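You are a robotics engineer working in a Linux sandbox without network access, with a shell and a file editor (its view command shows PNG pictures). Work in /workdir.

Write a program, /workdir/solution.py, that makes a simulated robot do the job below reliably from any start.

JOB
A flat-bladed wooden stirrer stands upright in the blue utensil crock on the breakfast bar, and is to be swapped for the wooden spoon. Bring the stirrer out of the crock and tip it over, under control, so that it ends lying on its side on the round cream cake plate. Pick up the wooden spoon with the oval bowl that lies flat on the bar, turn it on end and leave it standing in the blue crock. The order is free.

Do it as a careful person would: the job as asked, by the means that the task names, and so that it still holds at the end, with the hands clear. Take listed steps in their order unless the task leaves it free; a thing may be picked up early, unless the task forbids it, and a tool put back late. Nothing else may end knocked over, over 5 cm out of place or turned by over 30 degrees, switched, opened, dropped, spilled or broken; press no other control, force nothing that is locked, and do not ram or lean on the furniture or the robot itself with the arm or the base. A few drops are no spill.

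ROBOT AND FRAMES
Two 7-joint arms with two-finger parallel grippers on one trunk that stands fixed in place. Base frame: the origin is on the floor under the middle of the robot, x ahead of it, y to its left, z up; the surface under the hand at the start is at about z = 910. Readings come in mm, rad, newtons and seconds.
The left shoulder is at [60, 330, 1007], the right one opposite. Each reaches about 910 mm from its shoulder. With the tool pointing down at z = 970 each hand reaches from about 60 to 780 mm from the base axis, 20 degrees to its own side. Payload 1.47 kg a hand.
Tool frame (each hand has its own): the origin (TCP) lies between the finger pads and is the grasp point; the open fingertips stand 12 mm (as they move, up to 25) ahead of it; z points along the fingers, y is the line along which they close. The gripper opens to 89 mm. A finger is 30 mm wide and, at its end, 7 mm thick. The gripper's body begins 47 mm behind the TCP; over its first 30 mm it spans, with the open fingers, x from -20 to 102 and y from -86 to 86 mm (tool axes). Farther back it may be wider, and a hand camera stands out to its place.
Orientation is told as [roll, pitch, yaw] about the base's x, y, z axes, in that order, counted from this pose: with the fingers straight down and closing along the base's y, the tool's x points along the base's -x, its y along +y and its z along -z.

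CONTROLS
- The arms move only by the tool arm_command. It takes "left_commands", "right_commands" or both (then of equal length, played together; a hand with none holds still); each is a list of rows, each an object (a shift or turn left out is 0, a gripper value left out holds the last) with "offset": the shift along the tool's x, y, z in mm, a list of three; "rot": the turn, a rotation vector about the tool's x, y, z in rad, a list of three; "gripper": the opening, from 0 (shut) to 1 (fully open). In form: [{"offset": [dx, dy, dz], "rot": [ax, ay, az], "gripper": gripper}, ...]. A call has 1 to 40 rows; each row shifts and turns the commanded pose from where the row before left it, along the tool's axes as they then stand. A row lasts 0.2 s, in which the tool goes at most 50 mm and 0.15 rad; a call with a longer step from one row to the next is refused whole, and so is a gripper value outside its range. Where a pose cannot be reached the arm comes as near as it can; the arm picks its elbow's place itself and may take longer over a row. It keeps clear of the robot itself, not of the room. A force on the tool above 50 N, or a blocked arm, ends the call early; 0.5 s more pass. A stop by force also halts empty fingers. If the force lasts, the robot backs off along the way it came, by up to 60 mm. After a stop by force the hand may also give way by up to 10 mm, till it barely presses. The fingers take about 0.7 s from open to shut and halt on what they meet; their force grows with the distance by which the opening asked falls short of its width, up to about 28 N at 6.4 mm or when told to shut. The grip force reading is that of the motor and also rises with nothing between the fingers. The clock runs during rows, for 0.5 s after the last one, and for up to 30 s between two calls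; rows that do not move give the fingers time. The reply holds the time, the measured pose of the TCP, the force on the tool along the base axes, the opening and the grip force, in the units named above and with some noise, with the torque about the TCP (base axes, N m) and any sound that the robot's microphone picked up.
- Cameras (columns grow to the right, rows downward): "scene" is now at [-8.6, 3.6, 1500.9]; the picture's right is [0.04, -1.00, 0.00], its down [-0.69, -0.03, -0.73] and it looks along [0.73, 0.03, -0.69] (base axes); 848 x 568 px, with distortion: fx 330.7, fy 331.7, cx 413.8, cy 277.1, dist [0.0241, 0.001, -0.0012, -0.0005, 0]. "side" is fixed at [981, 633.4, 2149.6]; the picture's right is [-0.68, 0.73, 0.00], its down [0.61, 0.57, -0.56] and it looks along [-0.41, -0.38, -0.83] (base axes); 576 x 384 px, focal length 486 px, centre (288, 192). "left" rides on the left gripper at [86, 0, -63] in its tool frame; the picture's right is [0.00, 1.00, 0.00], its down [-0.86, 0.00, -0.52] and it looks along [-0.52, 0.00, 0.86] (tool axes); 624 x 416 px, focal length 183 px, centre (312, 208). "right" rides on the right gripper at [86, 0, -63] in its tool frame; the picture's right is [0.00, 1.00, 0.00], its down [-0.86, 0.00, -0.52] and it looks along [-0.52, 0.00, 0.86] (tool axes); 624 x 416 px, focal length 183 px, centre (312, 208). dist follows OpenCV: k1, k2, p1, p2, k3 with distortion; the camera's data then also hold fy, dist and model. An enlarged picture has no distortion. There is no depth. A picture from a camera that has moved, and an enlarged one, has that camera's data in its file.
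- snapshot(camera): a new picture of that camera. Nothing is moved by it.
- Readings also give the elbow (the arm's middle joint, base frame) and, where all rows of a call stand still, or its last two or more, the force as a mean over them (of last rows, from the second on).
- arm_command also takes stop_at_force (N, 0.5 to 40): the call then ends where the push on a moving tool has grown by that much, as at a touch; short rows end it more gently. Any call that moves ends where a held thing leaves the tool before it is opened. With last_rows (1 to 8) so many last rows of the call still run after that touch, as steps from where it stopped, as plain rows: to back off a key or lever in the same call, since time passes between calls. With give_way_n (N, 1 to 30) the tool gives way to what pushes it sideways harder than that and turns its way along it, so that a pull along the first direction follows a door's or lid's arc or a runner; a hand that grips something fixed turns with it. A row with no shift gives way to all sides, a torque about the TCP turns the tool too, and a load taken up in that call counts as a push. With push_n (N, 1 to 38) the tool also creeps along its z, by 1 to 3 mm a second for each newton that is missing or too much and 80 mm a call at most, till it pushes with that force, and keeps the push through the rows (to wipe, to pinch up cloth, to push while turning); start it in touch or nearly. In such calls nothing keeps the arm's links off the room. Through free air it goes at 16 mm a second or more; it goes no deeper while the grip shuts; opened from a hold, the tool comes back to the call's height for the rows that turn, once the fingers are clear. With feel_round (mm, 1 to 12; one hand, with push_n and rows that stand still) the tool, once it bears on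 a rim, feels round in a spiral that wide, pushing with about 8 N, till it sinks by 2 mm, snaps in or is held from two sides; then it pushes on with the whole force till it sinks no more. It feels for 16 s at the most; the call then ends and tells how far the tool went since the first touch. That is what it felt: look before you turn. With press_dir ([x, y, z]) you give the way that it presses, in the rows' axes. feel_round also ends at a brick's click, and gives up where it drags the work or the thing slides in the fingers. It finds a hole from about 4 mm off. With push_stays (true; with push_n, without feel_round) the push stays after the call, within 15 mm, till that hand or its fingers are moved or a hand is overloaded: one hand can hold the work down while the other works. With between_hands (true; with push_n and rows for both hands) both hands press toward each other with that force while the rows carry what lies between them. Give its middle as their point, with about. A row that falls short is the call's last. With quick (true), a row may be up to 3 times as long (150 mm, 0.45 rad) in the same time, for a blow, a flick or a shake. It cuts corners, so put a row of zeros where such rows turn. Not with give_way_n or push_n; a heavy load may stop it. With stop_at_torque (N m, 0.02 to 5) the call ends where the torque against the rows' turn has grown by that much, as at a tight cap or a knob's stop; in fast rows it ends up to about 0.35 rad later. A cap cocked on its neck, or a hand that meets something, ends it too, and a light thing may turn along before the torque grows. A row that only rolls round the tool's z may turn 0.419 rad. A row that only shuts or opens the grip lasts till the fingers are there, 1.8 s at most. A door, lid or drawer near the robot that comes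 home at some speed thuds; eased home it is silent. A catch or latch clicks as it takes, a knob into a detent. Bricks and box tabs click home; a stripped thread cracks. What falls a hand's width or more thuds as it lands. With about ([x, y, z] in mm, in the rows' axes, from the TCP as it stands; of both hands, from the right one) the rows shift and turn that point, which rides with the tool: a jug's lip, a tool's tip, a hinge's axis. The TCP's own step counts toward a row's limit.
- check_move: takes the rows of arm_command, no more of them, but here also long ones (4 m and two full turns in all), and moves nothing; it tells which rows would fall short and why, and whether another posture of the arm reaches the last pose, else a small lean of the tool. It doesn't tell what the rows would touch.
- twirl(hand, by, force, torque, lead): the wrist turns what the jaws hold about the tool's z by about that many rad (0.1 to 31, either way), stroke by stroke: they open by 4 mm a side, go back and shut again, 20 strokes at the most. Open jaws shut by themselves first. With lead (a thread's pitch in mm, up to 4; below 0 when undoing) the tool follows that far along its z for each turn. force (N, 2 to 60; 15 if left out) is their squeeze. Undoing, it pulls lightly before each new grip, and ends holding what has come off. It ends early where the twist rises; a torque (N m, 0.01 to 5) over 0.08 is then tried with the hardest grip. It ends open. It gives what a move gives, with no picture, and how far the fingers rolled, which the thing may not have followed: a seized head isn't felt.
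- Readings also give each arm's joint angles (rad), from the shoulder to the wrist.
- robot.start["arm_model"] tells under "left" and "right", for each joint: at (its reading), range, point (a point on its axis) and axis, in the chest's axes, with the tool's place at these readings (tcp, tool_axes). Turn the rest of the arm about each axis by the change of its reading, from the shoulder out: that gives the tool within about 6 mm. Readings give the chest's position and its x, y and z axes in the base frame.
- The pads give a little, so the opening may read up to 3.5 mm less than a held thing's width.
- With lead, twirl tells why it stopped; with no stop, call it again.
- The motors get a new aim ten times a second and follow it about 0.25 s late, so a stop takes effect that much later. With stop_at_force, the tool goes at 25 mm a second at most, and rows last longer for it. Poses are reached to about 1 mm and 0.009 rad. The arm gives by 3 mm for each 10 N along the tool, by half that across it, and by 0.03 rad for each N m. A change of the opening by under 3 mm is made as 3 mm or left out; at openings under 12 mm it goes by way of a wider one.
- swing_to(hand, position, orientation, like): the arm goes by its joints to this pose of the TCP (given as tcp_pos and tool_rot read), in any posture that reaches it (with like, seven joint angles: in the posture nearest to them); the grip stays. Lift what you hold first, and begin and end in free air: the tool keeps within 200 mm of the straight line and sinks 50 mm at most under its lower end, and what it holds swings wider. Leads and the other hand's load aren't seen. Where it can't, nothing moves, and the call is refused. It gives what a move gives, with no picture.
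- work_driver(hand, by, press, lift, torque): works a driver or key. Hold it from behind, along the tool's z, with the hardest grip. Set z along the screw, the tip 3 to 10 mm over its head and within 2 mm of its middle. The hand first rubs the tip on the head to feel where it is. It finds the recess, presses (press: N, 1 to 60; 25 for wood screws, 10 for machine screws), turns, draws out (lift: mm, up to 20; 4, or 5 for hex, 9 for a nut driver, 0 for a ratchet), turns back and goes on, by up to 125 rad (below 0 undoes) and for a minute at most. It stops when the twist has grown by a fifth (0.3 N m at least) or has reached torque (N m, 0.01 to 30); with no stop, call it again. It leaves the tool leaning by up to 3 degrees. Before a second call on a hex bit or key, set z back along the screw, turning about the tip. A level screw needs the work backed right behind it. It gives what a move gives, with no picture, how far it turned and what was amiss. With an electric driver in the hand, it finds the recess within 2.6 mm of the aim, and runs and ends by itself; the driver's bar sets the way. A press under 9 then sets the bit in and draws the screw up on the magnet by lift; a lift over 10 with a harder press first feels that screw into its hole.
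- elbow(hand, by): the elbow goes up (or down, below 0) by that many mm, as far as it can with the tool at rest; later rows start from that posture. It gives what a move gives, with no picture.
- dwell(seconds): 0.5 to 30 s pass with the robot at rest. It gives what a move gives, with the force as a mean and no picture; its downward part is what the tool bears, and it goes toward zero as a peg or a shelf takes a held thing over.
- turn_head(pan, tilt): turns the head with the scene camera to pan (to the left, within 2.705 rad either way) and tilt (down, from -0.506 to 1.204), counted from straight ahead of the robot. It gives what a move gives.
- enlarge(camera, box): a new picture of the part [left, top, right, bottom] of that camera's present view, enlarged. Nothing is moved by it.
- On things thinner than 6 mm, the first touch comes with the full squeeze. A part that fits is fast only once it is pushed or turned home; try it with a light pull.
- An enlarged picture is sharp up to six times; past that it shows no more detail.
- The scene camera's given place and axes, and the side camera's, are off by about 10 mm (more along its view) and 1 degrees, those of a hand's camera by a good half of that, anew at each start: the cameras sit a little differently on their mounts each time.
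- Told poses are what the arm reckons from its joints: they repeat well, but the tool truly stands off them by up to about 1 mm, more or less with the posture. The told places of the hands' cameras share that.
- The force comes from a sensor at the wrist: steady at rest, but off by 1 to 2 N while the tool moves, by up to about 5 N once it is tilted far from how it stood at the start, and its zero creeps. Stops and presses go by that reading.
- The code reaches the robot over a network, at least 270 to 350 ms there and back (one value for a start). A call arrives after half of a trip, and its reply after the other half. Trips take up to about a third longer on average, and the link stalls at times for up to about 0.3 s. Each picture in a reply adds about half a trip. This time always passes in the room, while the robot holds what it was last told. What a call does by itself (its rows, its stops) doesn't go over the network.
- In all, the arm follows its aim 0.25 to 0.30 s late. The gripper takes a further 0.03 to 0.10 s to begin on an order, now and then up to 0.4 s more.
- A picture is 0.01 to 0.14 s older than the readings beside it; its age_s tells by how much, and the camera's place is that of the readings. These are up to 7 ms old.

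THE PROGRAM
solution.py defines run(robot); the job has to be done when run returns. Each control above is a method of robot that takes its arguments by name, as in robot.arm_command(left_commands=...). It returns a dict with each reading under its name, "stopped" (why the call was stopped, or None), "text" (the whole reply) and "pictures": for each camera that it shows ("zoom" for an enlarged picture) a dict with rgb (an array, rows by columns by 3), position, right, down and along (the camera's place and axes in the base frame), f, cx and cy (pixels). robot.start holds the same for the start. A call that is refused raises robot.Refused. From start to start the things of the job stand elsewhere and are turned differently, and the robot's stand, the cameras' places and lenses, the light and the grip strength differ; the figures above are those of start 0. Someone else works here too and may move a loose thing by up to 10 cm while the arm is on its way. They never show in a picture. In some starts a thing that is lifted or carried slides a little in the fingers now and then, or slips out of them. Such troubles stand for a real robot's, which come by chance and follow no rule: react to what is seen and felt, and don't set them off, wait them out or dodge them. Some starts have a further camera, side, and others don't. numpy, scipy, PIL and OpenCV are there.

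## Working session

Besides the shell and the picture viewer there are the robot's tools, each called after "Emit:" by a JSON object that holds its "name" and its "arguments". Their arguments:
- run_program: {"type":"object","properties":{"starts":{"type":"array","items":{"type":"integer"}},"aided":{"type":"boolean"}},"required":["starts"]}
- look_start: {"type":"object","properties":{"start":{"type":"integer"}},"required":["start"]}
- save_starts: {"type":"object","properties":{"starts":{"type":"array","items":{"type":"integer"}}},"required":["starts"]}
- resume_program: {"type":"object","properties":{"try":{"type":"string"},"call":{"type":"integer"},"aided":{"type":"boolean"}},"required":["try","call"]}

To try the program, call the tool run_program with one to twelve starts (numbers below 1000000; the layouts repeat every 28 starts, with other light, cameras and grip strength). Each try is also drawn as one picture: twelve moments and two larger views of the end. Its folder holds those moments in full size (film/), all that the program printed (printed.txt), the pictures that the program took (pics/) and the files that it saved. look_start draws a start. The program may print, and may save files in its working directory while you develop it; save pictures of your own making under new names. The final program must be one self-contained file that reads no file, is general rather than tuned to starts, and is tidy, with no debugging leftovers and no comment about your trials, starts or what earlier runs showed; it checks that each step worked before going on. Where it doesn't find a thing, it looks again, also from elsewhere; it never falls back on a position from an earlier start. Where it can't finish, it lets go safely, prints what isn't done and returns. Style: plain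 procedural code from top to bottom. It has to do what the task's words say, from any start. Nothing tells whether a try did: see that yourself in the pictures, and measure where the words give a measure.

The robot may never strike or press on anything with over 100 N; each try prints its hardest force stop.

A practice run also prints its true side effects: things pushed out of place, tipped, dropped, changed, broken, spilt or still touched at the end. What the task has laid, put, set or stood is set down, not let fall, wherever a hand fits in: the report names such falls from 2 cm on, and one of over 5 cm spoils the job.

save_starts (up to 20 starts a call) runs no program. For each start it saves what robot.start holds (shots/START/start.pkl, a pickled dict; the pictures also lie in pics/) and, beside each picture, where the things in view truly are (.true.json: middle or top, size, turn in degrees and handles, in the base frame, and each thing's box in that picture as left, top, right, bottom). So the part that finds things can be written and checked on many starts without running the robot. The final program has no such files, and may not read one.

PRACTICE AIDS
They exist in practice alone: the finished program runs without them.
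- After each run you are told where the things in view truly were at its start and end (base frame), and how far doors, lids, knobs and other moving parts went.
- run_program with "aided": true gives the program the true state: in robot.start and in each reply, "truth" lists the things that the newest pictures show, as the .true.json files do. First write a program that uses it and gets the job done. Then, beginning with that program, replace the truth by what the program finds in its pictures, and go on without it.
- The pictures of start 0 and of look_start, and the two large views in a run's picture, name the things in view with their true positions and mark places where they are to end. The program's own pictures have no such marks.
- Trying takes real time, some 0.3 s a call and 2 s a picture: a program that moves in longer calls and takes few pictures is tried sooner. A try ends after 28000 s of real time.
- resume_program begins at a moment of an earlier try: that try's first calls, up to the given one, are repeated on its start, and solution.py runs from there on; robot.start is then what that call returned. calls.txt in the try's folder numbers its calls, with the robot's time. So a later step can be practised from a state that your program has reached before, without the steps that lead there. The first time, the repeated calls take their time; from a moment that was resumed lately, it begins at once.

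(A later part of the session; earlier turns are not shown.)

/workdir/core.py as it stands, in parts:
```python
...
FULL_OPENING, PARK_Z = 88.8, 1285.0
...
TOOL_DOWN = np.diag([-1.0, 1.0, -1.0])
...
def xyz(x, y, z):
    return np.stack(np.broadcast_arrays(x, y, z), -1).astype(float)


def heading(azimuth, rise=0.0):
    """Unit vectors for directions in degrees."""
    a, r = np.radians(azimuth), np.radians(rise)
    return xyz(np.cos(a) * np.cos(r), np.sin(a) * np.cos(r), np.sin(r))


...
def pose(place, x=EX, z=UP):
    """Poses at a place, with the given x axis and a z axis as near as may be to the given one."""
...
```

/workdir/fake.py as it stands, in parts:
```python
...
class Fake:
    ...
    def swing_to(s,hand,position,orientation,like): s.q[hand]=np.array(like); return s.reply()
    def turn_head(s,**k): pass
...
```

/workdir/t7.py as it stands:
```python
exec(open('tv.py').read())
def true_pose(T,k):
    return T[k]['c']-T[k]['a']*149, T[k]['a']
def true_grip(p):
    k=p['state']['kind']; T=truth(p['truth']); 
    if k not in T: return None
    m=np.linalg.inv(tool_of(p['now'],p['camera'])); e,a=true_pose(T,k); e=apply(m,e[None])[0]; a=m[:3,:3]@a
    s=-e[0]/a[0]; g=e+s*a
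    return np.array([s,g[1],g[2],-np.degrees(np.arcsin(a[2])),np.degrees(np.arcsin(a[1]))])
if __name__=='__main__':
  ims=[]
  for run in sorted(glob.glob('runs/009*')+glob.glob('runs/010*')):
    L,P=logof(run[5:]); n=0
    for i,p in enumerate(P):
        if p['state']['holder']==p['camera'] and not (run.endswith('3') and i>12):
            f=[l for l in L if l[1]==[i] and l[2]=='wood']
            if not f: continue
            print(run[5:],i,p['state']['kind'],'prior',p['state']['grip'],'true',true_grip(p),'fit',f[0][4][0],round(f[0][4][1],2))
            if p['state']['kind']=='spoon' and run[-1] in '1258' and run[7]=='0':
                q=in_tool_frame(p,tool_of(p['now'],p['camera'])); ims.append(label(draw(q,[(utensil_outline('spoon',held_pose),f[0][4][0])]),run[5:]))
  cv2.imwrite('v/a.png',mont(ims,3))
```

View /workdir/v/a.png

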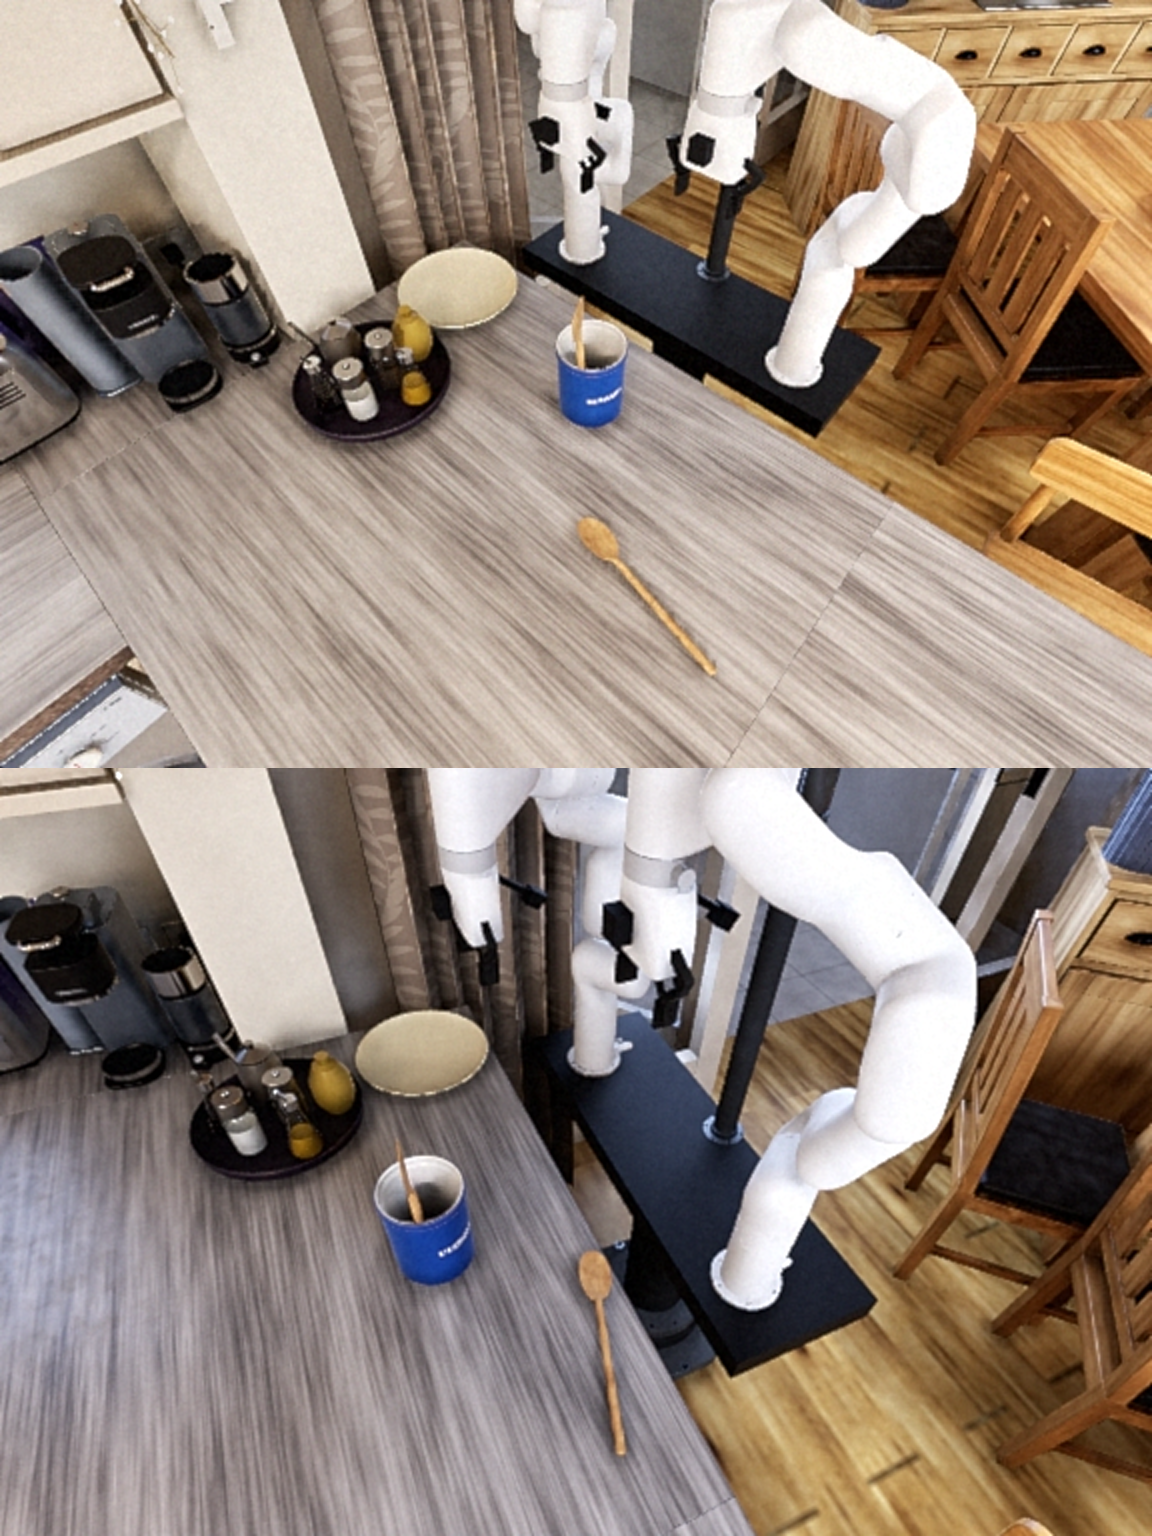

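```bash
cd /workdir && cp solution.py v/solution_keep.py && cat core.py > solution.py && cat >> solution.py <<'EOF'

def run(robot):
    import pickle
    s=robot.start
    print({k:v for k,v in s.items() if k not in ('pictures','text','arm_model')})
    x,y,facing,dip=370,280,10,36
    goal = pose(xyz(x, -y + 40, PARK_Z), heading(facing, 90 - dip), heading(facing + 15, -dip))
    angles = Rotation.from_matrix(goal[:3, :3] @ TOOL_DOWN).as_euler('xyz')
    r=robot.swing_to(hand='right',position=goal[:3,3].tolist(),orientation=angles.tolist(),like=[-0.11,-1.05,0.09,2.32,0.53,1.02,-0.38])
    print(r['text'])
    robot.turn_head(pan=-1.6,tilt=0.4)
    robot.snapshot(camera='scene')
    robot.snapshot(camera='side')
    robot.turn_head(pan=-1.2,tilt=0.9)
    robot.snapshot(camera='scene')
EOF
```

```text
(no output)
```

Emit:
{"name": "resume_program", "arguments": {"try": "runs/015_start25", "call": 110}}

```text
start 25: the program ran to its end; ended at 199 s after 6 calls; force stops 0; side effects: pot of utensils wooden spoon1 was dragged, not carried; picture: runs/016_start25/film.png
truly, at the start (base frame, mm): wooden spatula middle [605.0, 147.0, 1068.0], turned 25.0 degrees; cake plate middle [515.0, -295.0, 919.0], turned 180.0 degrees; wooden spoon middle [785.0, 432.0, 918.0], turned -100.0 degrees; utensil crock middle [560.0, 132.0, 990.0], turned 159.0 degrees; honey pot middle [697.0, -214.0, 975.0], turned 180.0 degrees
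truly, at the end (base frame, mm): wooden spatula middle [516.0, -292.0, 933.0], turned 69.0 degrees; cake plate middle [515.0, -295.0, 919.0], turned -180.0 degrees; wooden spoon middle [794.0, 377.0, 918.0], turned -99.0 degrees; utensil crock middle [560.0, 132.0, 990.0], turned 159.0 degrees
{'stopped': None, 'time': 189.4, 'left_tcp_pos': [468.5, 335.7, 1279.0], 'left_tool_rot': [-0.22, 0.739, 2.44], 'left_force': [0.7, -0.1, -0.5], 'left_mean force': [0.49, -0.14, -0.55], 'left_wrist_torque': [-0.02, 0.04, -0.01], 'left_opening': 88.8, 'left_grasp_force': 0.1, 'left_joint angles': [-0.127, -0.616, -0.051, 2.004, 0.389, 1.107, -0.853], 'left_elbow': [-66.0, 317.0, 1276.9], 'right_tcp_pos': [449.9, -190.9, 1284.8], 'right_tool_rot': [-0.164, 0.698, -2.613], 'right_force': [-1.9, -0.1, -0.6], 'right_mean force': [-1.9, -0.09, -0.55], 'right_wrist_torque': [0.07, -0.23, -0.15], 'right_opening': 88.3, 'right_grasp_force': 0.0, 'right_joint angles': [-0.237, -0.562, 0.213, 1.885, 0.628, 1.304, -0.625], 'right_elbow': [-47.1, -293.0, 1281.9], "left joints allow a turn about the tool's z of": [3.142, -4.363], 'chest position': [-0.0, -0.1, 1007.0], 'chest axes': [[1.0, 0.0, 0.0], [0.0, 1.0, 0.0], [0.0, 0.0, 1.0]], 'head pan, tilt': [0.248, 0.799]}
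time: 192.8
left_tcp_pos: [467.8, 335.6, 1279.4]
left_tool_rot: [-0.22, 0.739, 2.44]
left_force: [0.2, -0.1, -0.8]
left_wrist_torque: [-0.04, -0.04, 0.02]
left_opening: 88.8
left_grasp_force: 0.1
left_joint angles: [-0.127, -0.616, -0.051, 2.004, 0.389, 1.105, -0.853]
left_elbow: [-66.0, 317.0, 1276.9]
right_tcp_pos: [403.2, -222.5, 1414.8]
right_tool_rot: [-1.621, 1.006, 1.85]
right_force: [-1.9, -1.3, -1.7]
right_wrist_torque: [0.1, -0.15, 0.13]
right_opening: 88.3
right_grasp_force: 0.0
right_joint angles: [0.843, -0.764, -0.026, 1.95, 2.126, -0.599, -1.684]
right_elbow: [-49.0, -454.0, 1255.1]
the right forearm leant on something, up to 27 N
chest position: [-0.5, -0.1, 1007.0]
chest axes: [[1.0, 0.0, 0.0005], [0.0, 1.0, 0.0], [-0.0005, 0.0, 1.0]]
head pan, tilt: [0.248, 0.799]
stops so far: 1
stopped (right hand): the arm was blocked (forearm on something outside); the commanded pose is now the measured one
```

```bash
cd /workdir && cp v/solution_keep.py solution.py && python - <<'EOF'
import glob,re,numpy as np
D=[]
for f in sorted(glob.glob('runs/01[0-5]_*/calls.txt')):
    L=[l.split() for l in open(f)]
    L=[l for l in L if l and l[0].isdigit()]
    for a,b in zip(L,L[1:]):
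        if b[3]=='swing_to': D.append((float(b[1])-float(a[1]),f.split('/')[1],b[0],a[3]))
print(len(D))
for d in sorted(D,reverse=True):
    if d[3]=='swing_to' and d[0]>3.2: print(d)
EOF
grep -c . runs/015_start25/calls.txt; grep -l "refused" runs/*/printed.txt; grep -h -i refus runs/01[2-5]*/calls.txt | head; ls runs/016_start25/pics
```

```text
1388
(6.2000000000000455, '015_start25', '386', 'swing_to')
(5.699999999999989, '015_start25', '109', 'swing_to')
(5.400000000000034, '015_start25', '263', 'swing_to')
(5.0, '015_start25', '178', 'swing_to')
(5.0, '013_start10', '62', 'swing_to')
(5.0, '011_start10', '62', 'swing_to')
(4.7000000000000455, '015_start25', '325', 'swing_to')
(4.199999999999989, '012_start10', '90', 'swing_to')
(3.5999999999999943, '014_start22', '23', 'swing_to')
(3.5, '015_start25', '332', 'swing_to')
(3.5, '013_start10', '99', 'swing_to')
(3.3999999999999986, '014_start16', '29', 'swing_to')
(3.3999999999999773, '010_start7', '133', 'swing_to')
396
runs/011_start10/printed.txt
runs/012_start10/printed.txt
runs/013_start10/printed.txt
141_scene.json
141_scene.png
142_side.json
142_side.png
144_scene.json
144_scene.png
```

```bash
cd /workdir && grep -n -B3 -A6 -i "refus" runs/012_start10/printed.txt | cut -c1-200 | head -60; sed -n '58,66p;95,101p' runs/013_start10/calls.txt; grep -n "travel" runs/013_start10/printed.txt | cut -c1-200; grep -h "travel" runs/015_start25/printed.txt | cut -c1-150 | tail -32
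```

```text
3- [  -0.27   -0.36   -0.89  142.7 ]
4- [   0.92    0.17   -0.35 1309.2 ]
5- [   0.      0.      0.      1.  ]]
6:base (698, 84) 0 -90 [ True] [-0.17  0.7   0.31  0.82  1.36  1.51 -1.5 ] the left arm refused a move: it found no way there; nothing moved
7-base (698, 84) 0 -60 [ True] [-0.14  0.16  0.3   1.56  1.63  0.89 -1.74] OK
8:base (698, 84) 0 -30 [ True] [ 0.05  0.06  0.39  1.59  2.16  0.11 -2.19] the left arm refused a move: it found no way there; nothing moved
9:up (698, 84) 15 -90 [ True] [-0.15  0.73  0.3   0.73  1.35  1.52 -1.44] the left arm refused a move: it found no way there; nothing moved
10:up (698, 84) 30 -90 [ True] [-0.12  0.79  0.3   0.6   1.34  1.53 -1.37] the left arm refused a move: it found no way there; nothing moved
11:up (698, 84) 60 -90 [False] [-0.2   0.89  0.85  0.46  0.83  1.42 -1.22] the left arm refused a move: it found no way there; nothing moved
12:side (698, 184) 0 -90 [ True] [-0.3   0.8   0.27  0.66  1.39  1.7  -1.44] the left arm refused a move: it found no way there; nothing moved
13:side (698, 184) -30 -90 [ True] [-0.32  0.73  0.26  0.84  1.39  1.7  -1.55] the left arm refused a move: it found no way there; nothing moved
14:side (698, 120) 0 -90 [ True] [-0.22  0.72  0.29  0.79  1.37  1.58 -1.49] the left arm refused a move: it found no way there; nothing moved
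15-near (598, 84) 0 -90 [ True] [-0.28  0.22  0.3   1.48  1.5   1.55 -1.7 ] OK
16:near (650, 84) 0 -90 [ True] [-0.24  0.44  0.32  1.21  1.43  1.52 -1.62] the left arm refused a move: it found no way there; nothing moved
17:far (780, 84) 0 -60 [ True] [-0.08  0.49  0.31  1.13  1.44  0.85 -1.6 ] the left arm refused a move: it found no way there; nothing moved
18-far (780, 84) 60 -60 [ True] [-0.04  0.56  0.28  0.88  1.29  0.87 -1.38] OK
58 127.3 s arm_command
59 128.6 s arm_command
60 131.3 s arm_command
61 133.1 s swing_to
62 138.1 s swing_to
63 139.6 s arm_command
64 141.2 s swing_to
65 142.7 s turn_head
66 143.1 s snapshot
95 164.2 s swing_to
96 165.6 s swing_to
97 167.2 s swing_to
98 169.1 s swing_to
99 172.6 s swing_to
100 174.2 s swing_to
101 175.6 s check_move
   travel right 12 price 0.0 [ 0.08 -0.36  0.47  2.12  0.23  1.32  2.05] tcp [ 371.  -85. 1056.] z [ 0.    0.07 -1.  ] 1.8 t 239.0
   travel right 12 price 0.0 [ 0.78  0.24  0.21  1.49 -0.13  1.57  2.6 ] tcp [ 371.   75. 1052.] z [-0.   -0.16 -0.99] 2.1 t 253.2
   travel right 12 price 0.0 [ 0.74  0.13  0.21  1.58 -0.03  1.43  2.53] tcp [ 370.   84. 1072.] z [-0. -0. -1.] 1.9 t 257.0
   travel right 0 price 0.0 [-0.01 -0.55  0.09  1.9   0.52  1.24 -0.54] tcp [ 450. -190. 1285.] z [ 0.47  0.46 -0.76] 1.3 t 273.9
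   travel left 0 price 0.0 [ 0.22 -0.56 -0.22  1.88  0.38  1.29 -0.6 ] tcp [ 450.  270. 1285.] z [ 0.47 -0.46 -0.76] 0.1 t 277.6
   travel left 10 price 2.56 [-0.05  0.6  -0.01  1.06  0.09  1.22 -1.88] tcp [ 755.  352. 1050.] z [ 0.27 -0.06 -0.96] 2.9 t 295.0
   travel left 0 price 0.0 [-0.64 -0.5   0.01  1.79 -2.31 -1.35  2.25] tcp [ 370.  320. 1285.] z [ 0.74 -0.34 -0.57] 0.2 t 323.9
   travel right 0 price 0.0 [-0.02 -1.05  0.06  2.33  0.45  0.99 -0.32] tcp [ 370. -240. 1285.] z [ 0.74  0.34 -0.57] 0.2 t 328.9
   travel left 10 price 2.56 [-0.2   0.57  0.24  1.12 -0.08  1.19 -1.75] tcp [ 748.  349. 1050.] z [ 0.27 -0.05 -0.96] 3.0 t 350.1
   travel left 0 price 0.0 [-0.22 -0.7  -0.23  2.03  0.64  1.39 -0.95] tcp [ 400.  370. 1285.] z [ 0.6  -0.5  -0.63] 0.2 t 374.2
   travel right 0 price 0.0 [-0.61 -0.8   0.11  2.1   0.9   1.47 -0.97] tcp [ 400. -290. 1285.] z [ 0.6   0.5  -0.63] 1.0 t 380.2
   travel left 10 price 2.56 [-0.06  0.63  0.02  1.01  0.06  1.24 -1.83] tcp [ 760.  348. 1050.] z [ 0.27 -0.05 -0.96] 2.9 t 396.6
   travel left 0 price 0.0 [-0.02 -0.54 -0.08  1.88  0.5   1.34 -0.69] tcp [ 450.  270. 1285.] z [ 0.47 -0.46 -0.76] 0.1 t 420.8
   travel right 0 price 0.0 [-0.24 -0.56  0.22  1.88  0.63  1.3  -0.62] tcp [ 450. -190. 1285.] z [ 0.47  0.46 -0.76] 1.1 t 428.4
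   travel left 10 price 2.56 [-0.02  0.63  0.02  1.01  0.02  1.22 -1.67] tcp [ 764.  331. 1050.] z [ 0.27 -0.02 -0.96] 1.8 t 444.4
   travel left 0 price 0.0 [-0.63 -0.5   0.    1.79 -2.32 -1.34  2.26] tcp [ 370.  320. 1285.] z [ 0.74 -0.34 -0.57] 0.1 t 474.8
   travel left 0 price 0.0 [ 0.21 -0.81 -0.42  2.06  0.36  1.24 -0.72] tcp [ 400.  370. 1285.] z [ 0.6  -0.5  -0.63] 0.2 t 487.8
   travel right 0 price 0.0 [-0.61 -0.8   0.1   2.1   0.9   1.47 -0.97] tcp [ 400. -290. 1285.] z [ 0.6   0.5  -0.63] 0.9 t 497.0
   travel left 10 price 2.56 [-0.01  0.67  0.    0.96  0.02  1.24 -1.64] tcp [ 769.  331. 1050.] z [ 0.28 -0.02 -0.96] 1.8 t 511.8
   travel left 0 price 0.0 [-0.02 -0.54 -0.09  1.88  0.5   1.34 -0.68] tcp [ 450.  270. 1285.] z [ 0.47 -0.46 -0.76] 0.1 t 534.4
   travel right 0 price 0.0 [-0.24 -0.56  0.22  1.89  0.63  1.31 -0.62] tcp [ 450. -190. 1285.] z [ 0.47  0.46 -0.76] 0.9 t 539.1
   travel left 10 price 2.56 [-0.05  0.72  0.02  0.87  0.04  1.28 -1.79] tcp [ 775.  345. 1050.] z [ 0.27 -0.05 -0.96] 1.9 t 553.2
   travel left 0 price 0.0 [-0.64 -0.5   0.01  1.79 -2.31 -1.34  2.26] tcp [ 370.  320. 1285.] z [ 0.74 -0.34 -0.57] 0.2 t 582.2
   travel left 0 price 0.0 [ 0.21 -0.81 -0.42  2.06  0.36  1.24 -0.73] tcp [ 400.  370. 1285.] z [ 0.6  -0.5  -0.63] 0.2 t 595.4
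   travel right 0 price 0.0 [-0.61 -0.8   0.1   2.09  0.9   1.48 -0.96] tcp [ 400. -290. 1285.] z [ 0.6   0.5  -0.63] 1.3 t 603.8
   travel left 15 price 3.25 [ 0.05  0.69 -0.08  0.92  0.02  1.24 -1.75] tcp [ 775.  333. 1049.] z [ 0.29  0.04 -0.96] 2.0 t 620.2
   travel left 0 price 0.0 [-0.01 -0.54 -0.09  1.87  0.5   1.34 -0.68] tcp [ 450.  270. 1285.] z [ 0.47 -0.46 -0.76] 0.1 t 643.7
   travel right 0 price 0.0 [-0.24 -0.56  0.22  1.88  0.63  1.3  -0.62] tcp [ 450. -190. 1285.] z [ 0.47  0.46 -0.76] 1.0 t 648.4
   travel left 10 price 2.56 [-0.04  0.68  0.01  0.92  0.03  1.27 -1.71] tcp [ 771.  343. 1050.] z [ 0.27 -0.03 -0.96] 1.9 t 663.8
   travel left 0 price 0.0 [-0.64 -0.5   0.01  1.79 -2.31 -1.34  2.25] tcp [ 370.  320. 1285.] z [ 0.74 -0.34 -0.57] 0.2 t 694.2
   travel left 0 price 0.0 [ 0.21 -0.81 -0.42  2.06  0.36  1.24 -0.73] tcp [ 400.  370. 1285.] z [ 0.6  -0.5  -0.63] 0.1 t 706.5
   travel right 0 price 0.0 [-0.61 -0.8   0.11  2.09  0.9   1.48 -0.96] tcp [ 400. -290. 1285.] z [ 0.6   0.5  -0.63] 1.1 t 713.6
```

```bash
cd /workdir && python - <<'EOF'
import cv2,numpy as np
a=[cv2.imread('runs/016_start25/pics/%s.png'%n) for n in ('141_scene','144_scene','142_side')]
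a[2]=cv2.resize(a[2],(848,568))
cv2.imwrite('v/a.png',np.vstack([np.hstack(a[:2]),np.hstack([a[2],a[2]*0])]))
EOF
```

```text
(no output)
```

View /workdir/v/a.png

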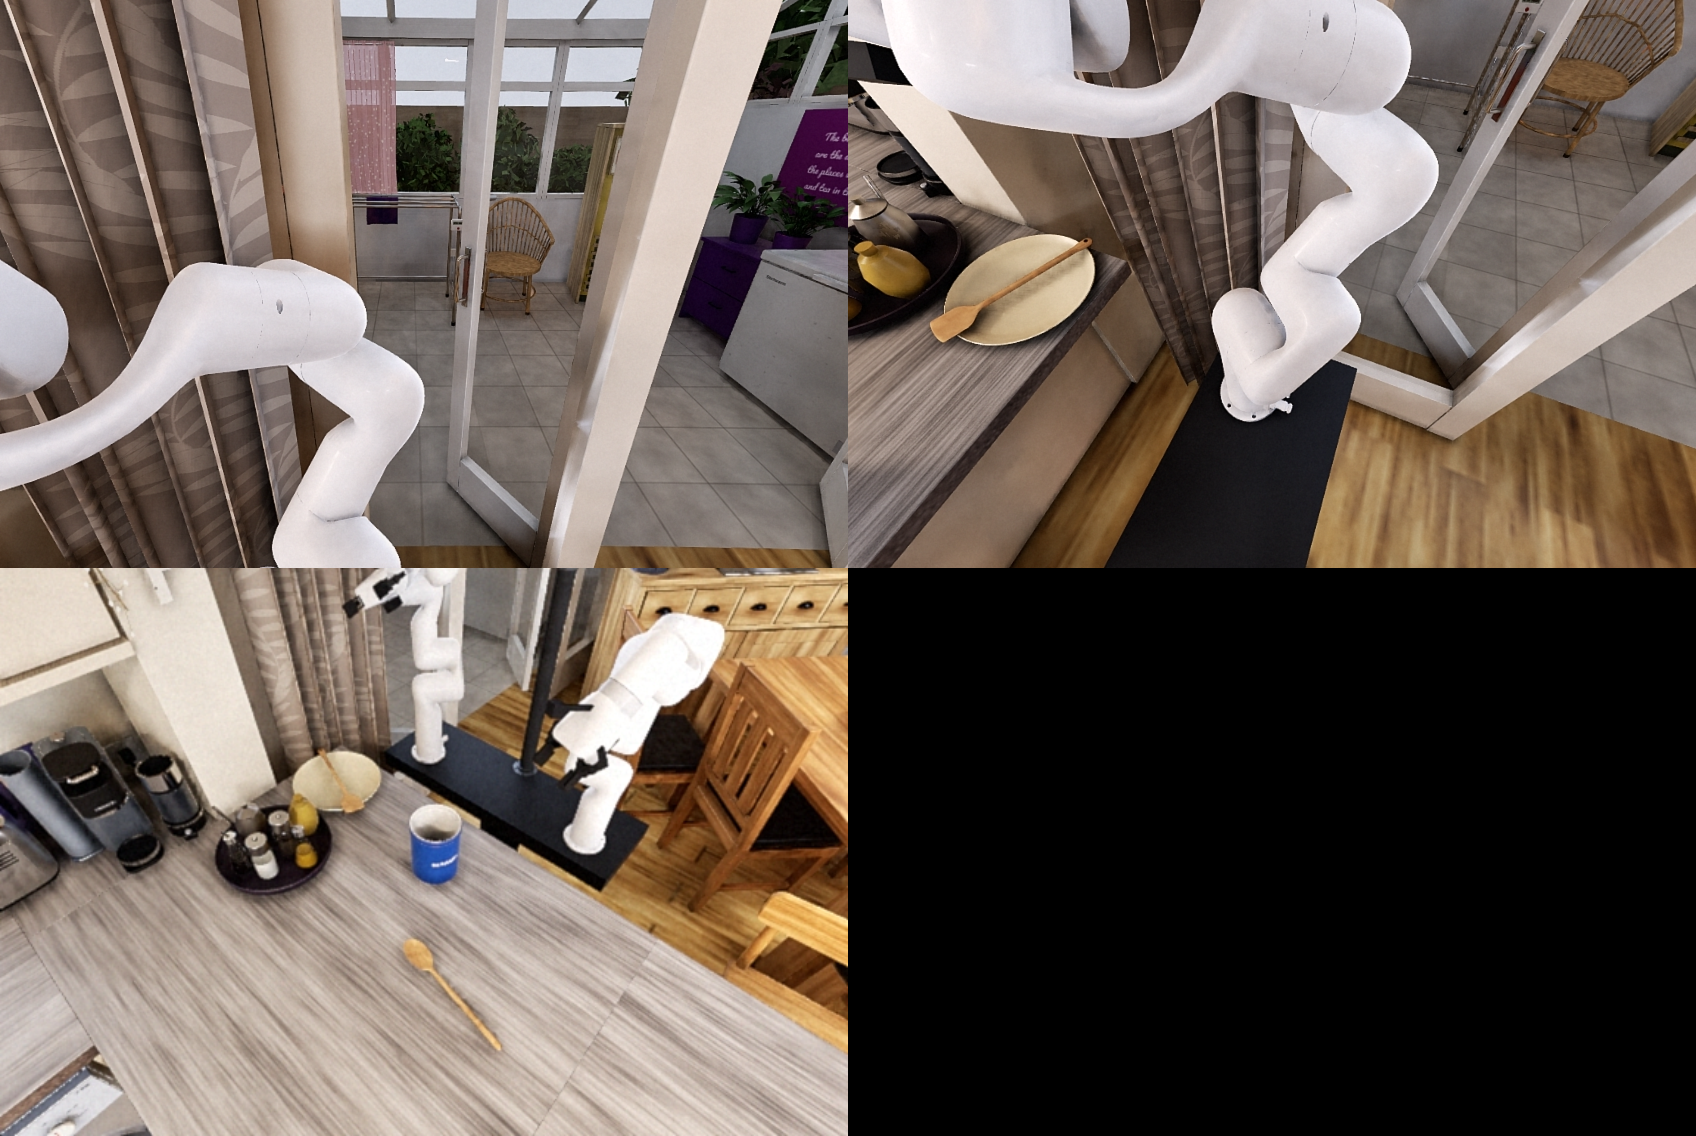

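```bash
cd /workdir && grep -E "travel|>>|Setback|route" runs/011_start10/printed.txt | cut -c1-170 | head -30; sed -n '56,66p' runs/011_start10/calls.txt; echo; for f in runs/01[45]_*/printed.txt; do awk -v f=$f '/^   route/{r=1;n=0} /^   glide/{if(r)n++} /^   travel/{if(r&&n)print f, n, $0; r=0} /Setback/{r=0}' $f; done | cut -c1-200
```

```text
>> look_round (0,) {} 2.6
   route 3 0.9
   travel left 0 price 0.0 [-0.06 -0.64 -0.27  1.9   0.43  1.46 -0.76] tcp [ 400.  370. 1285.] z [ 0.5  -0.42 -0.76] 1.0 t 8.9
   route 4 0.8
   travel right 0 price 0.0 [-0.72 -0.72  0.2   1.94  0.8   1.61 -0.89] tcp [ 400. -290. 1285.] z [ 0.5   0.42 -0.76] 0.9 t 17.0
>> take_standing ('right',) {} 17.0
   route 6 1.0
   travel right 66 price 0.04 [-0.7   1.23  1.7   2.37  0.2  -1.11 -1.28] tcp [ 588.  -47. 1110.] z [0.84 0.54 0.05] 2.9 t 38.9
>> lay_down ('right',) {'on_plate': True} 59.6
   route 3 1.6
Setback: the right arm refused a move: it found no way there; nothing moved
>> lay_down ('right',) {'on_plate': True} 59.6
   route 4 1.5
Setback: the right arm refused a move: it found no way there; nothing moved
>> lay_down ('right',) {'on_plate': True} 59.6
   route 4 1.2
Setback: the right arm refused a move: it found no way there; nothing moved
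>> lay_down ('right',) {'on_plate': True} 59.6
   route 4 1.2
Setback: the right arm refused a move: it found no way there; nothing moved
>> lay_down ('right',) {'on_plate': True} 59.6
   route 3 1.3
Setback: the right arm refused a move: it found no way there; nothing moved
>> lay_down ('right',) {'on_plate': True} 59.6
   route 3 1.2
Setback: the right arm refused a move: it found no way there; nothing moved
>> lay_down ('right',) {'on_plate': True} 59.6
   route 4 1.2
Setback: the right arm refused a move: it found no way there; nothing moved
>> lay_down ('right',) {'on_plate': True} 59.6
56 124.7 s arm_command
57 126.0 s arm_command
58 127.3 s arm_command
59 128.6 s arm_command
60 131.3 s arm_command
61 133.1 s swing_to
62 138.1 s swing_to
63 139.6 s arm_command
64 141.2 s swing_to
65 142.7 s turn_head
66 143.1 s snapshot

runs/014_start10/printed.txt 3    travel left 30 price 0.0 [-0.22  0.46  0.34  1.19  1.45  1.32 -1.63] tcp [ 694.  100. 1302.] z [ 0.15 -0.99  0.01] 4.7 t 142.2
runs/014_start15/printed.txt 3    travel right 72 price 0.0 [-0.72 -0.51  0.32  2.22  0.3   1.45  1.61] tcp [ 391. -397. 1064.] z [ 0.03  0.15 -0.99] 3.9 t 74.5
runs/014_start17/printed.txt 3    travel left 102 price 0.0 [ 1.11  0.61 -0.47  1.   -1.31  1.26  1.56] tcp [ 668.  -21. 1301.] z [0.86 0.52 0.01] 5.0 t 156.0
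runs/014_start19/printed.txt 3    travel left 30 price 0.0 [-0.06  0.3   0.01  1.39  1.6   1.46 -1.69] tcp [ 663.  129. 1302.] z [ 0.18 -0.98  0.02] 5.6 t 143.2
runs/014_start21/printed.txt 3    travel left 96 price 0.0 [ 0.65  0.5   0.02  1.14 -1.7   1.18  1.69] tcp [ 735.   56. 1300.] z [0.87 0.48 0.08] 4.2 t 156.5
runs/014_start22/printed.txt 3    travel left 96 price 0.0 [ 0.63  0.32  0.11  1.36 -1.65  1.22  1.69] tcp [ 684.   58. 1302.] z [0.89 0.46 0.  ] 4.6 t 289.1
runs/015_start16/printed.txt 3    travel left 60 price 0.0 [-0.39  0.18  0.46  1.75 -0.85 -0.46  0.71] tcp [ 715.  177. 1301.] z [ 0.92 -0.4  -0.  ] 4.2 t 141.7
runs/015_start21/printed.txt 3    travel left 96 price 0.0 [ 0.72  0.5  -0.1   1.15 -1.64  1.14  1.69] tcp [ 735.   56. 1300.] z [0.87 0.48 0.08] 5.9 t 141.9
runs/015_start24/printed.txt 3    travel left 30 price 0.0 [-0.41  0.49  0.68  1.22  1.28  1.23 -1.61] tcp [ 680.   80. 1302.] z [ 0.12 -0.99 -0.  ] 4.2 t 147.6
runs/015_start27/printed.txt 3    travel left 36 price 0.0 [-0.13  0.6   0.34  1.    1.4   1.05 -1.58] tcp [ 768.   99. 1302.] z [ 0.36 -0.93  0.01] 4.4 t 161.7
```

```bash
cd /workdir && cat src/exp5.py; cat runs/013_start10/printed.txt | cut -c1-330 | head -60; cat runs/012_start10/printed.txt | cut -c1-200 | head -30
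```

```text
def run(robot):
    np.set_printoptions(suppress=True, precision=2, linewidth=200)
    start = robot.start
    ARM = {h: read_arm(start, h) for h in ('left', 'right')}
    w = dict(robot=robot, now=dict(start), arm=ARM, bias={}, holder='left', kind='spoon', grip=np.array([192.9, 0.9, 15.3, 0.5, 0]))
    hand = 'left'
    q0 = joints(w, hand); print('q0', q0, ARM[hand]['range'].T)
    robot.turn_head(pan=0.2, tilt=-0.1)
    def test(name, crock, dz, facing, lean=0, like=True):
        w['crock'] = np.array(crock, float)
        goal = shift(z=dz) @ over_crock(w, facing, lean) @ np.linalg.inv(held_pose(w['grip']))
        q, ok = inverse(ARM[hand], goal[None], q0[None], 40)
        try:
            if like: swing(w, hand, q[0])
            else:
                angles = Rotation.from_matrix(goal[:3, :3] @ TOOL_DOWN).as_euler('xyz')
                command(w, hand, w['robot'].swing_to, hand=hand, position=goal[:3, 3].tolist(), orientation=angles.tolist())
            r = 'OK ' + str(joints(w, hand))
            try: swing(w, hand, q0)
            except Setback as e: r += ' back refused'
        except Setback as e:
            r = 'refused'
        print(name, crock, dz, facing, ok, q[0], r)
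        return goal
    g = test('base', (650, 84), 0, -90)
    test('base', (650, 84), 0, -90)
    test('nolike', (650, 84), 0, -90, like=False)
    for dz in (-20, 20, 40, 60, 100): test('dz', (650, 84), dz, -90)
    for y in (0, 40, 130, 200, 300): test('y', (650, y), 0, -90)
    for x in (610, 620, 630, 640): test('x', (x, 84), 0, -90)
    here = tool_pose(w, hand)
    turn = Rotation.from_matrix(here[:3, :3].T @ g[:3, :3]).as_rotvec()
    print(robot.check_move(left_commands=[dict(offset=((g - here)[:3, 3] @ here[:3, :3]).tolist(), rot=turn.tolist())])['text'])
    glide(w, hand, g); print(joints(w, hand))
    try: swing(w, hand, q0); print('back ok')
    except Setback as e: print('back refused')
q0 [-0.18  0.28  0.2   1.21  1.12  1.31 -1.19] [[-3.05 -2.02 -3.05 -0.05 -3.05 -1.66 -3.05]
 [ 3.05  2.06  3.05  3.16  3.05  3.11  3.05]]
base (650, 84) 0 -90 [ True] [-0.24  0.44  0.32  1.2   1.43  1.52 -1.62] refused
base (650, 84) 0 -90 [ True] [-0.24  0.44  0.32  1.2   1.43  1.52 -1.62] refused
nolike (650, 84) 0 -90 [ True] [-0.24  0.44  0.32  1.2   1.43  1.52 -1.62] refused
dz (650, 84) -20 -90 [ True] [-0.25  0.43  0.31  1.26  1.44  1.52 -1.67] OK [ 0.07  0.42 -0.14  1.26  1.61  1.64 -1.68]
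dz (650, 84) 20 -90 [ True] [-0.23  0.45  0.32  1.14  1.43  1.52 -1.57] OK [-0.24  0.45  0.33  1.14  1.42  1.51 -1.57]
dz (650, 84) 40 -90 [ True] [-0.22  0.47  0.31  1.06  1.42  1.52 -1.51] OK [-0.23  0.48  0.33  1.06  1.41  1.52 -1.51]
dz (650, 84) 60 -90 [ True] [-0.21  0.5   0.31  0.97  1.41  1.52 -1.45] OK [-0.22  0.5   0.33  0.97  1.4   1.51 -1.45]
dz (650, 84) 100 -90 [ True] [-0.16  0.61  0.3   0.71  1.37  1.53 -1.3 ] OK [-0.18  0.61  0.35  0.71  1.34  1.51 -1.29]
y (650, 0) 0 -90 [ True] [-0.11  0.46  0.37  1.18  1.41  1.34 -1.61] refused
y (650, 40) 0 -90 [ True] [-0.17  0.44  0.34  1.2   1.42  1.42 -1.62] refused
y (650, 130) 0 -90 [ True] [-0.31  0.45  0.29  1.18  1.44  1.61 -1.62] refused
y (650, 200) 0 -90 [ True] [-0.4   0.51  0.24  1.09  1.44  1.75 -1.59] refused
y (650, 300) 0 -90 [ True] [-0.51  0.71  0.2   0.8   1.46  1.94 -1.49] refused
x (610, 84) 0 -90 [ True] [-0.28  0.27  0.3   1.43  1.48  1.54 -1.68] OK [-0.28  0.27  0.31  1.42  1.48  1.54 -1.69]
x (620, 84) 0 -90 [ True] [-0.27  0.31  0.31  1.37  1.47  1.53 -1.67] refused
x (630, 84) 0 -90 [ True] [-0.26  0.35  0.31  1.32  1.46  1.53 -1.66] refused
x (640, 84) 0 -90 [ True] [-0.25  0.4   0.31  1.26  1.45  1.52 -1.64] refused
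every row is in reach
[-0.25  0.44  0.33  1.21  1.43  1.51 -1.62]
back ok
['stopped', 'text', 'time', 'left_tcp_pos', 'left_tool_rot', 'left_force', 'left_wrist_torque', 'left_opening', 'left_grasp_force', 'left_joint angles', 'left_elbow', 'right_tcp_pos', 'right_tool_rot'
q0 [-0.18  0.28  0.2   1.21  1.12  1.31 -1.19] [[   0.28   -0.92    0.29  667.1 ]
 [  -0.27   -0.36   -0.89  142.7 ]
 [   0.92    0.17   -0.35 1309.2 ]
 [   0.      0.      0.      1.  ]]
base (698, 84) 0 -90 [ True] [-0.17  0.7   0.31  0.82  1.36  1.51 -1.5 ] the left arm refused a move: it found no way there; nothing moved
base (698, 84) 0 -60 [ True] [-0.14  0.16  0.3   1.56  1.63  0.89 -1.74] OK
base (698, 84) 0 -30 [ True] [ 0.05  0.06  0.39  1.59  2.16  0.11 -2.19] the left arm refused a move: it found no way there; nothing moved
up (698, 84) 15 -90 [ True] [-0.15  0.73  0.3   0.73  1.35  1.52 -1.44] the left arm refused a move: it found no way there; nothing moved
up (698, 84) 30 -90 [ True] [-0.12  0.79  0.3   0.6   1.34  1.53 -1.37] the left arm refused a move: it found no way there; nothing moved
up (698, 84) 60 -90 [False] [-0.2   0.89  0.85  0.46  0.83  1.42 -1.22] the left arm refused a move: it found no way there; nothing moved
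side (698, 184) 0 -90 [ True] [-0.3   0.8   0.27  0.66  1.39  1.7  -1.44] the left arm refused a move: it found no way there; nothing moved
side (698, 184) -30 -90 [ True] [-0.32  0.73  0.26  0.84  1.39  1.7  -1.55] the left arm refused a move: it found no way there; nothing moved
side (698, 120) 0 -90 [ True] [-0.22  0.72  0.29  0.79  1.37  1.58 -1.49] the left arm refused a move: it found no way there; nothing moved
near (598, 84) 0 -90 [ True] [-0.28  0.22  0.3   1.48  1.5   1.55 -1.7 ] OK
near (650, 84) 0 -90 [ True] [-0.24  0.44  0.32  1.21  1.43  1.52 -1.62] the left arm refused a move: it found no way there; nothing moved
far (780, 84) 0 -60 [ True] [-0.08  0.49  0.31  1.13  1.44  0.85 -1.6 ] the left arm refused a move: it found no way there; nothing moved
far (780, 84) 60 -60 [ True] [-0.04  0.56  0.28  0.88  1.29  0.87 -1.38] OK
```

```bash
cd /workdir && cat t20.py | head -40; python t20.py 015_start25 39 42 43 46
```

```text
exec(open('t7.py').read().split("if __name__")[0])
run=sys.argv[1]; L,P=logof(run); ims=[]
for i in map(int,sys.argv[2:]):
    p=P[i]; st=p['state']; outs=[]
    for l in L:
        if i in l[1] and l[2]=='wood':
            if len(l[1])>1: outs=[(utensil_outline(st['in_crock'],lambda s:standing_pose(np.array(cr),s),155),l[4][0])]
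            elif st['holder']==p['camera']: p=in_tool_frame(p,tool_of(p['now'],p['camera'])); outs=[(utensil_outline(st['kind'],held_pose,215),l[4][0])]; print(i,true_grip(P[i]),l[4])
            break
        if l[2]=='blue' and len(l[1])>1: cr=l[4][0]
    ims.append(label(draw(p,outs,416/p['rgb'].shape[0])[:,:621],f"{i} {p['camera']}"))
cv2.imwrite('v/a.png',cv2.resize(mont(ims,3),None,fx=0.8,fy=0.8,interpolation=cv2.INTER_AREA))
```

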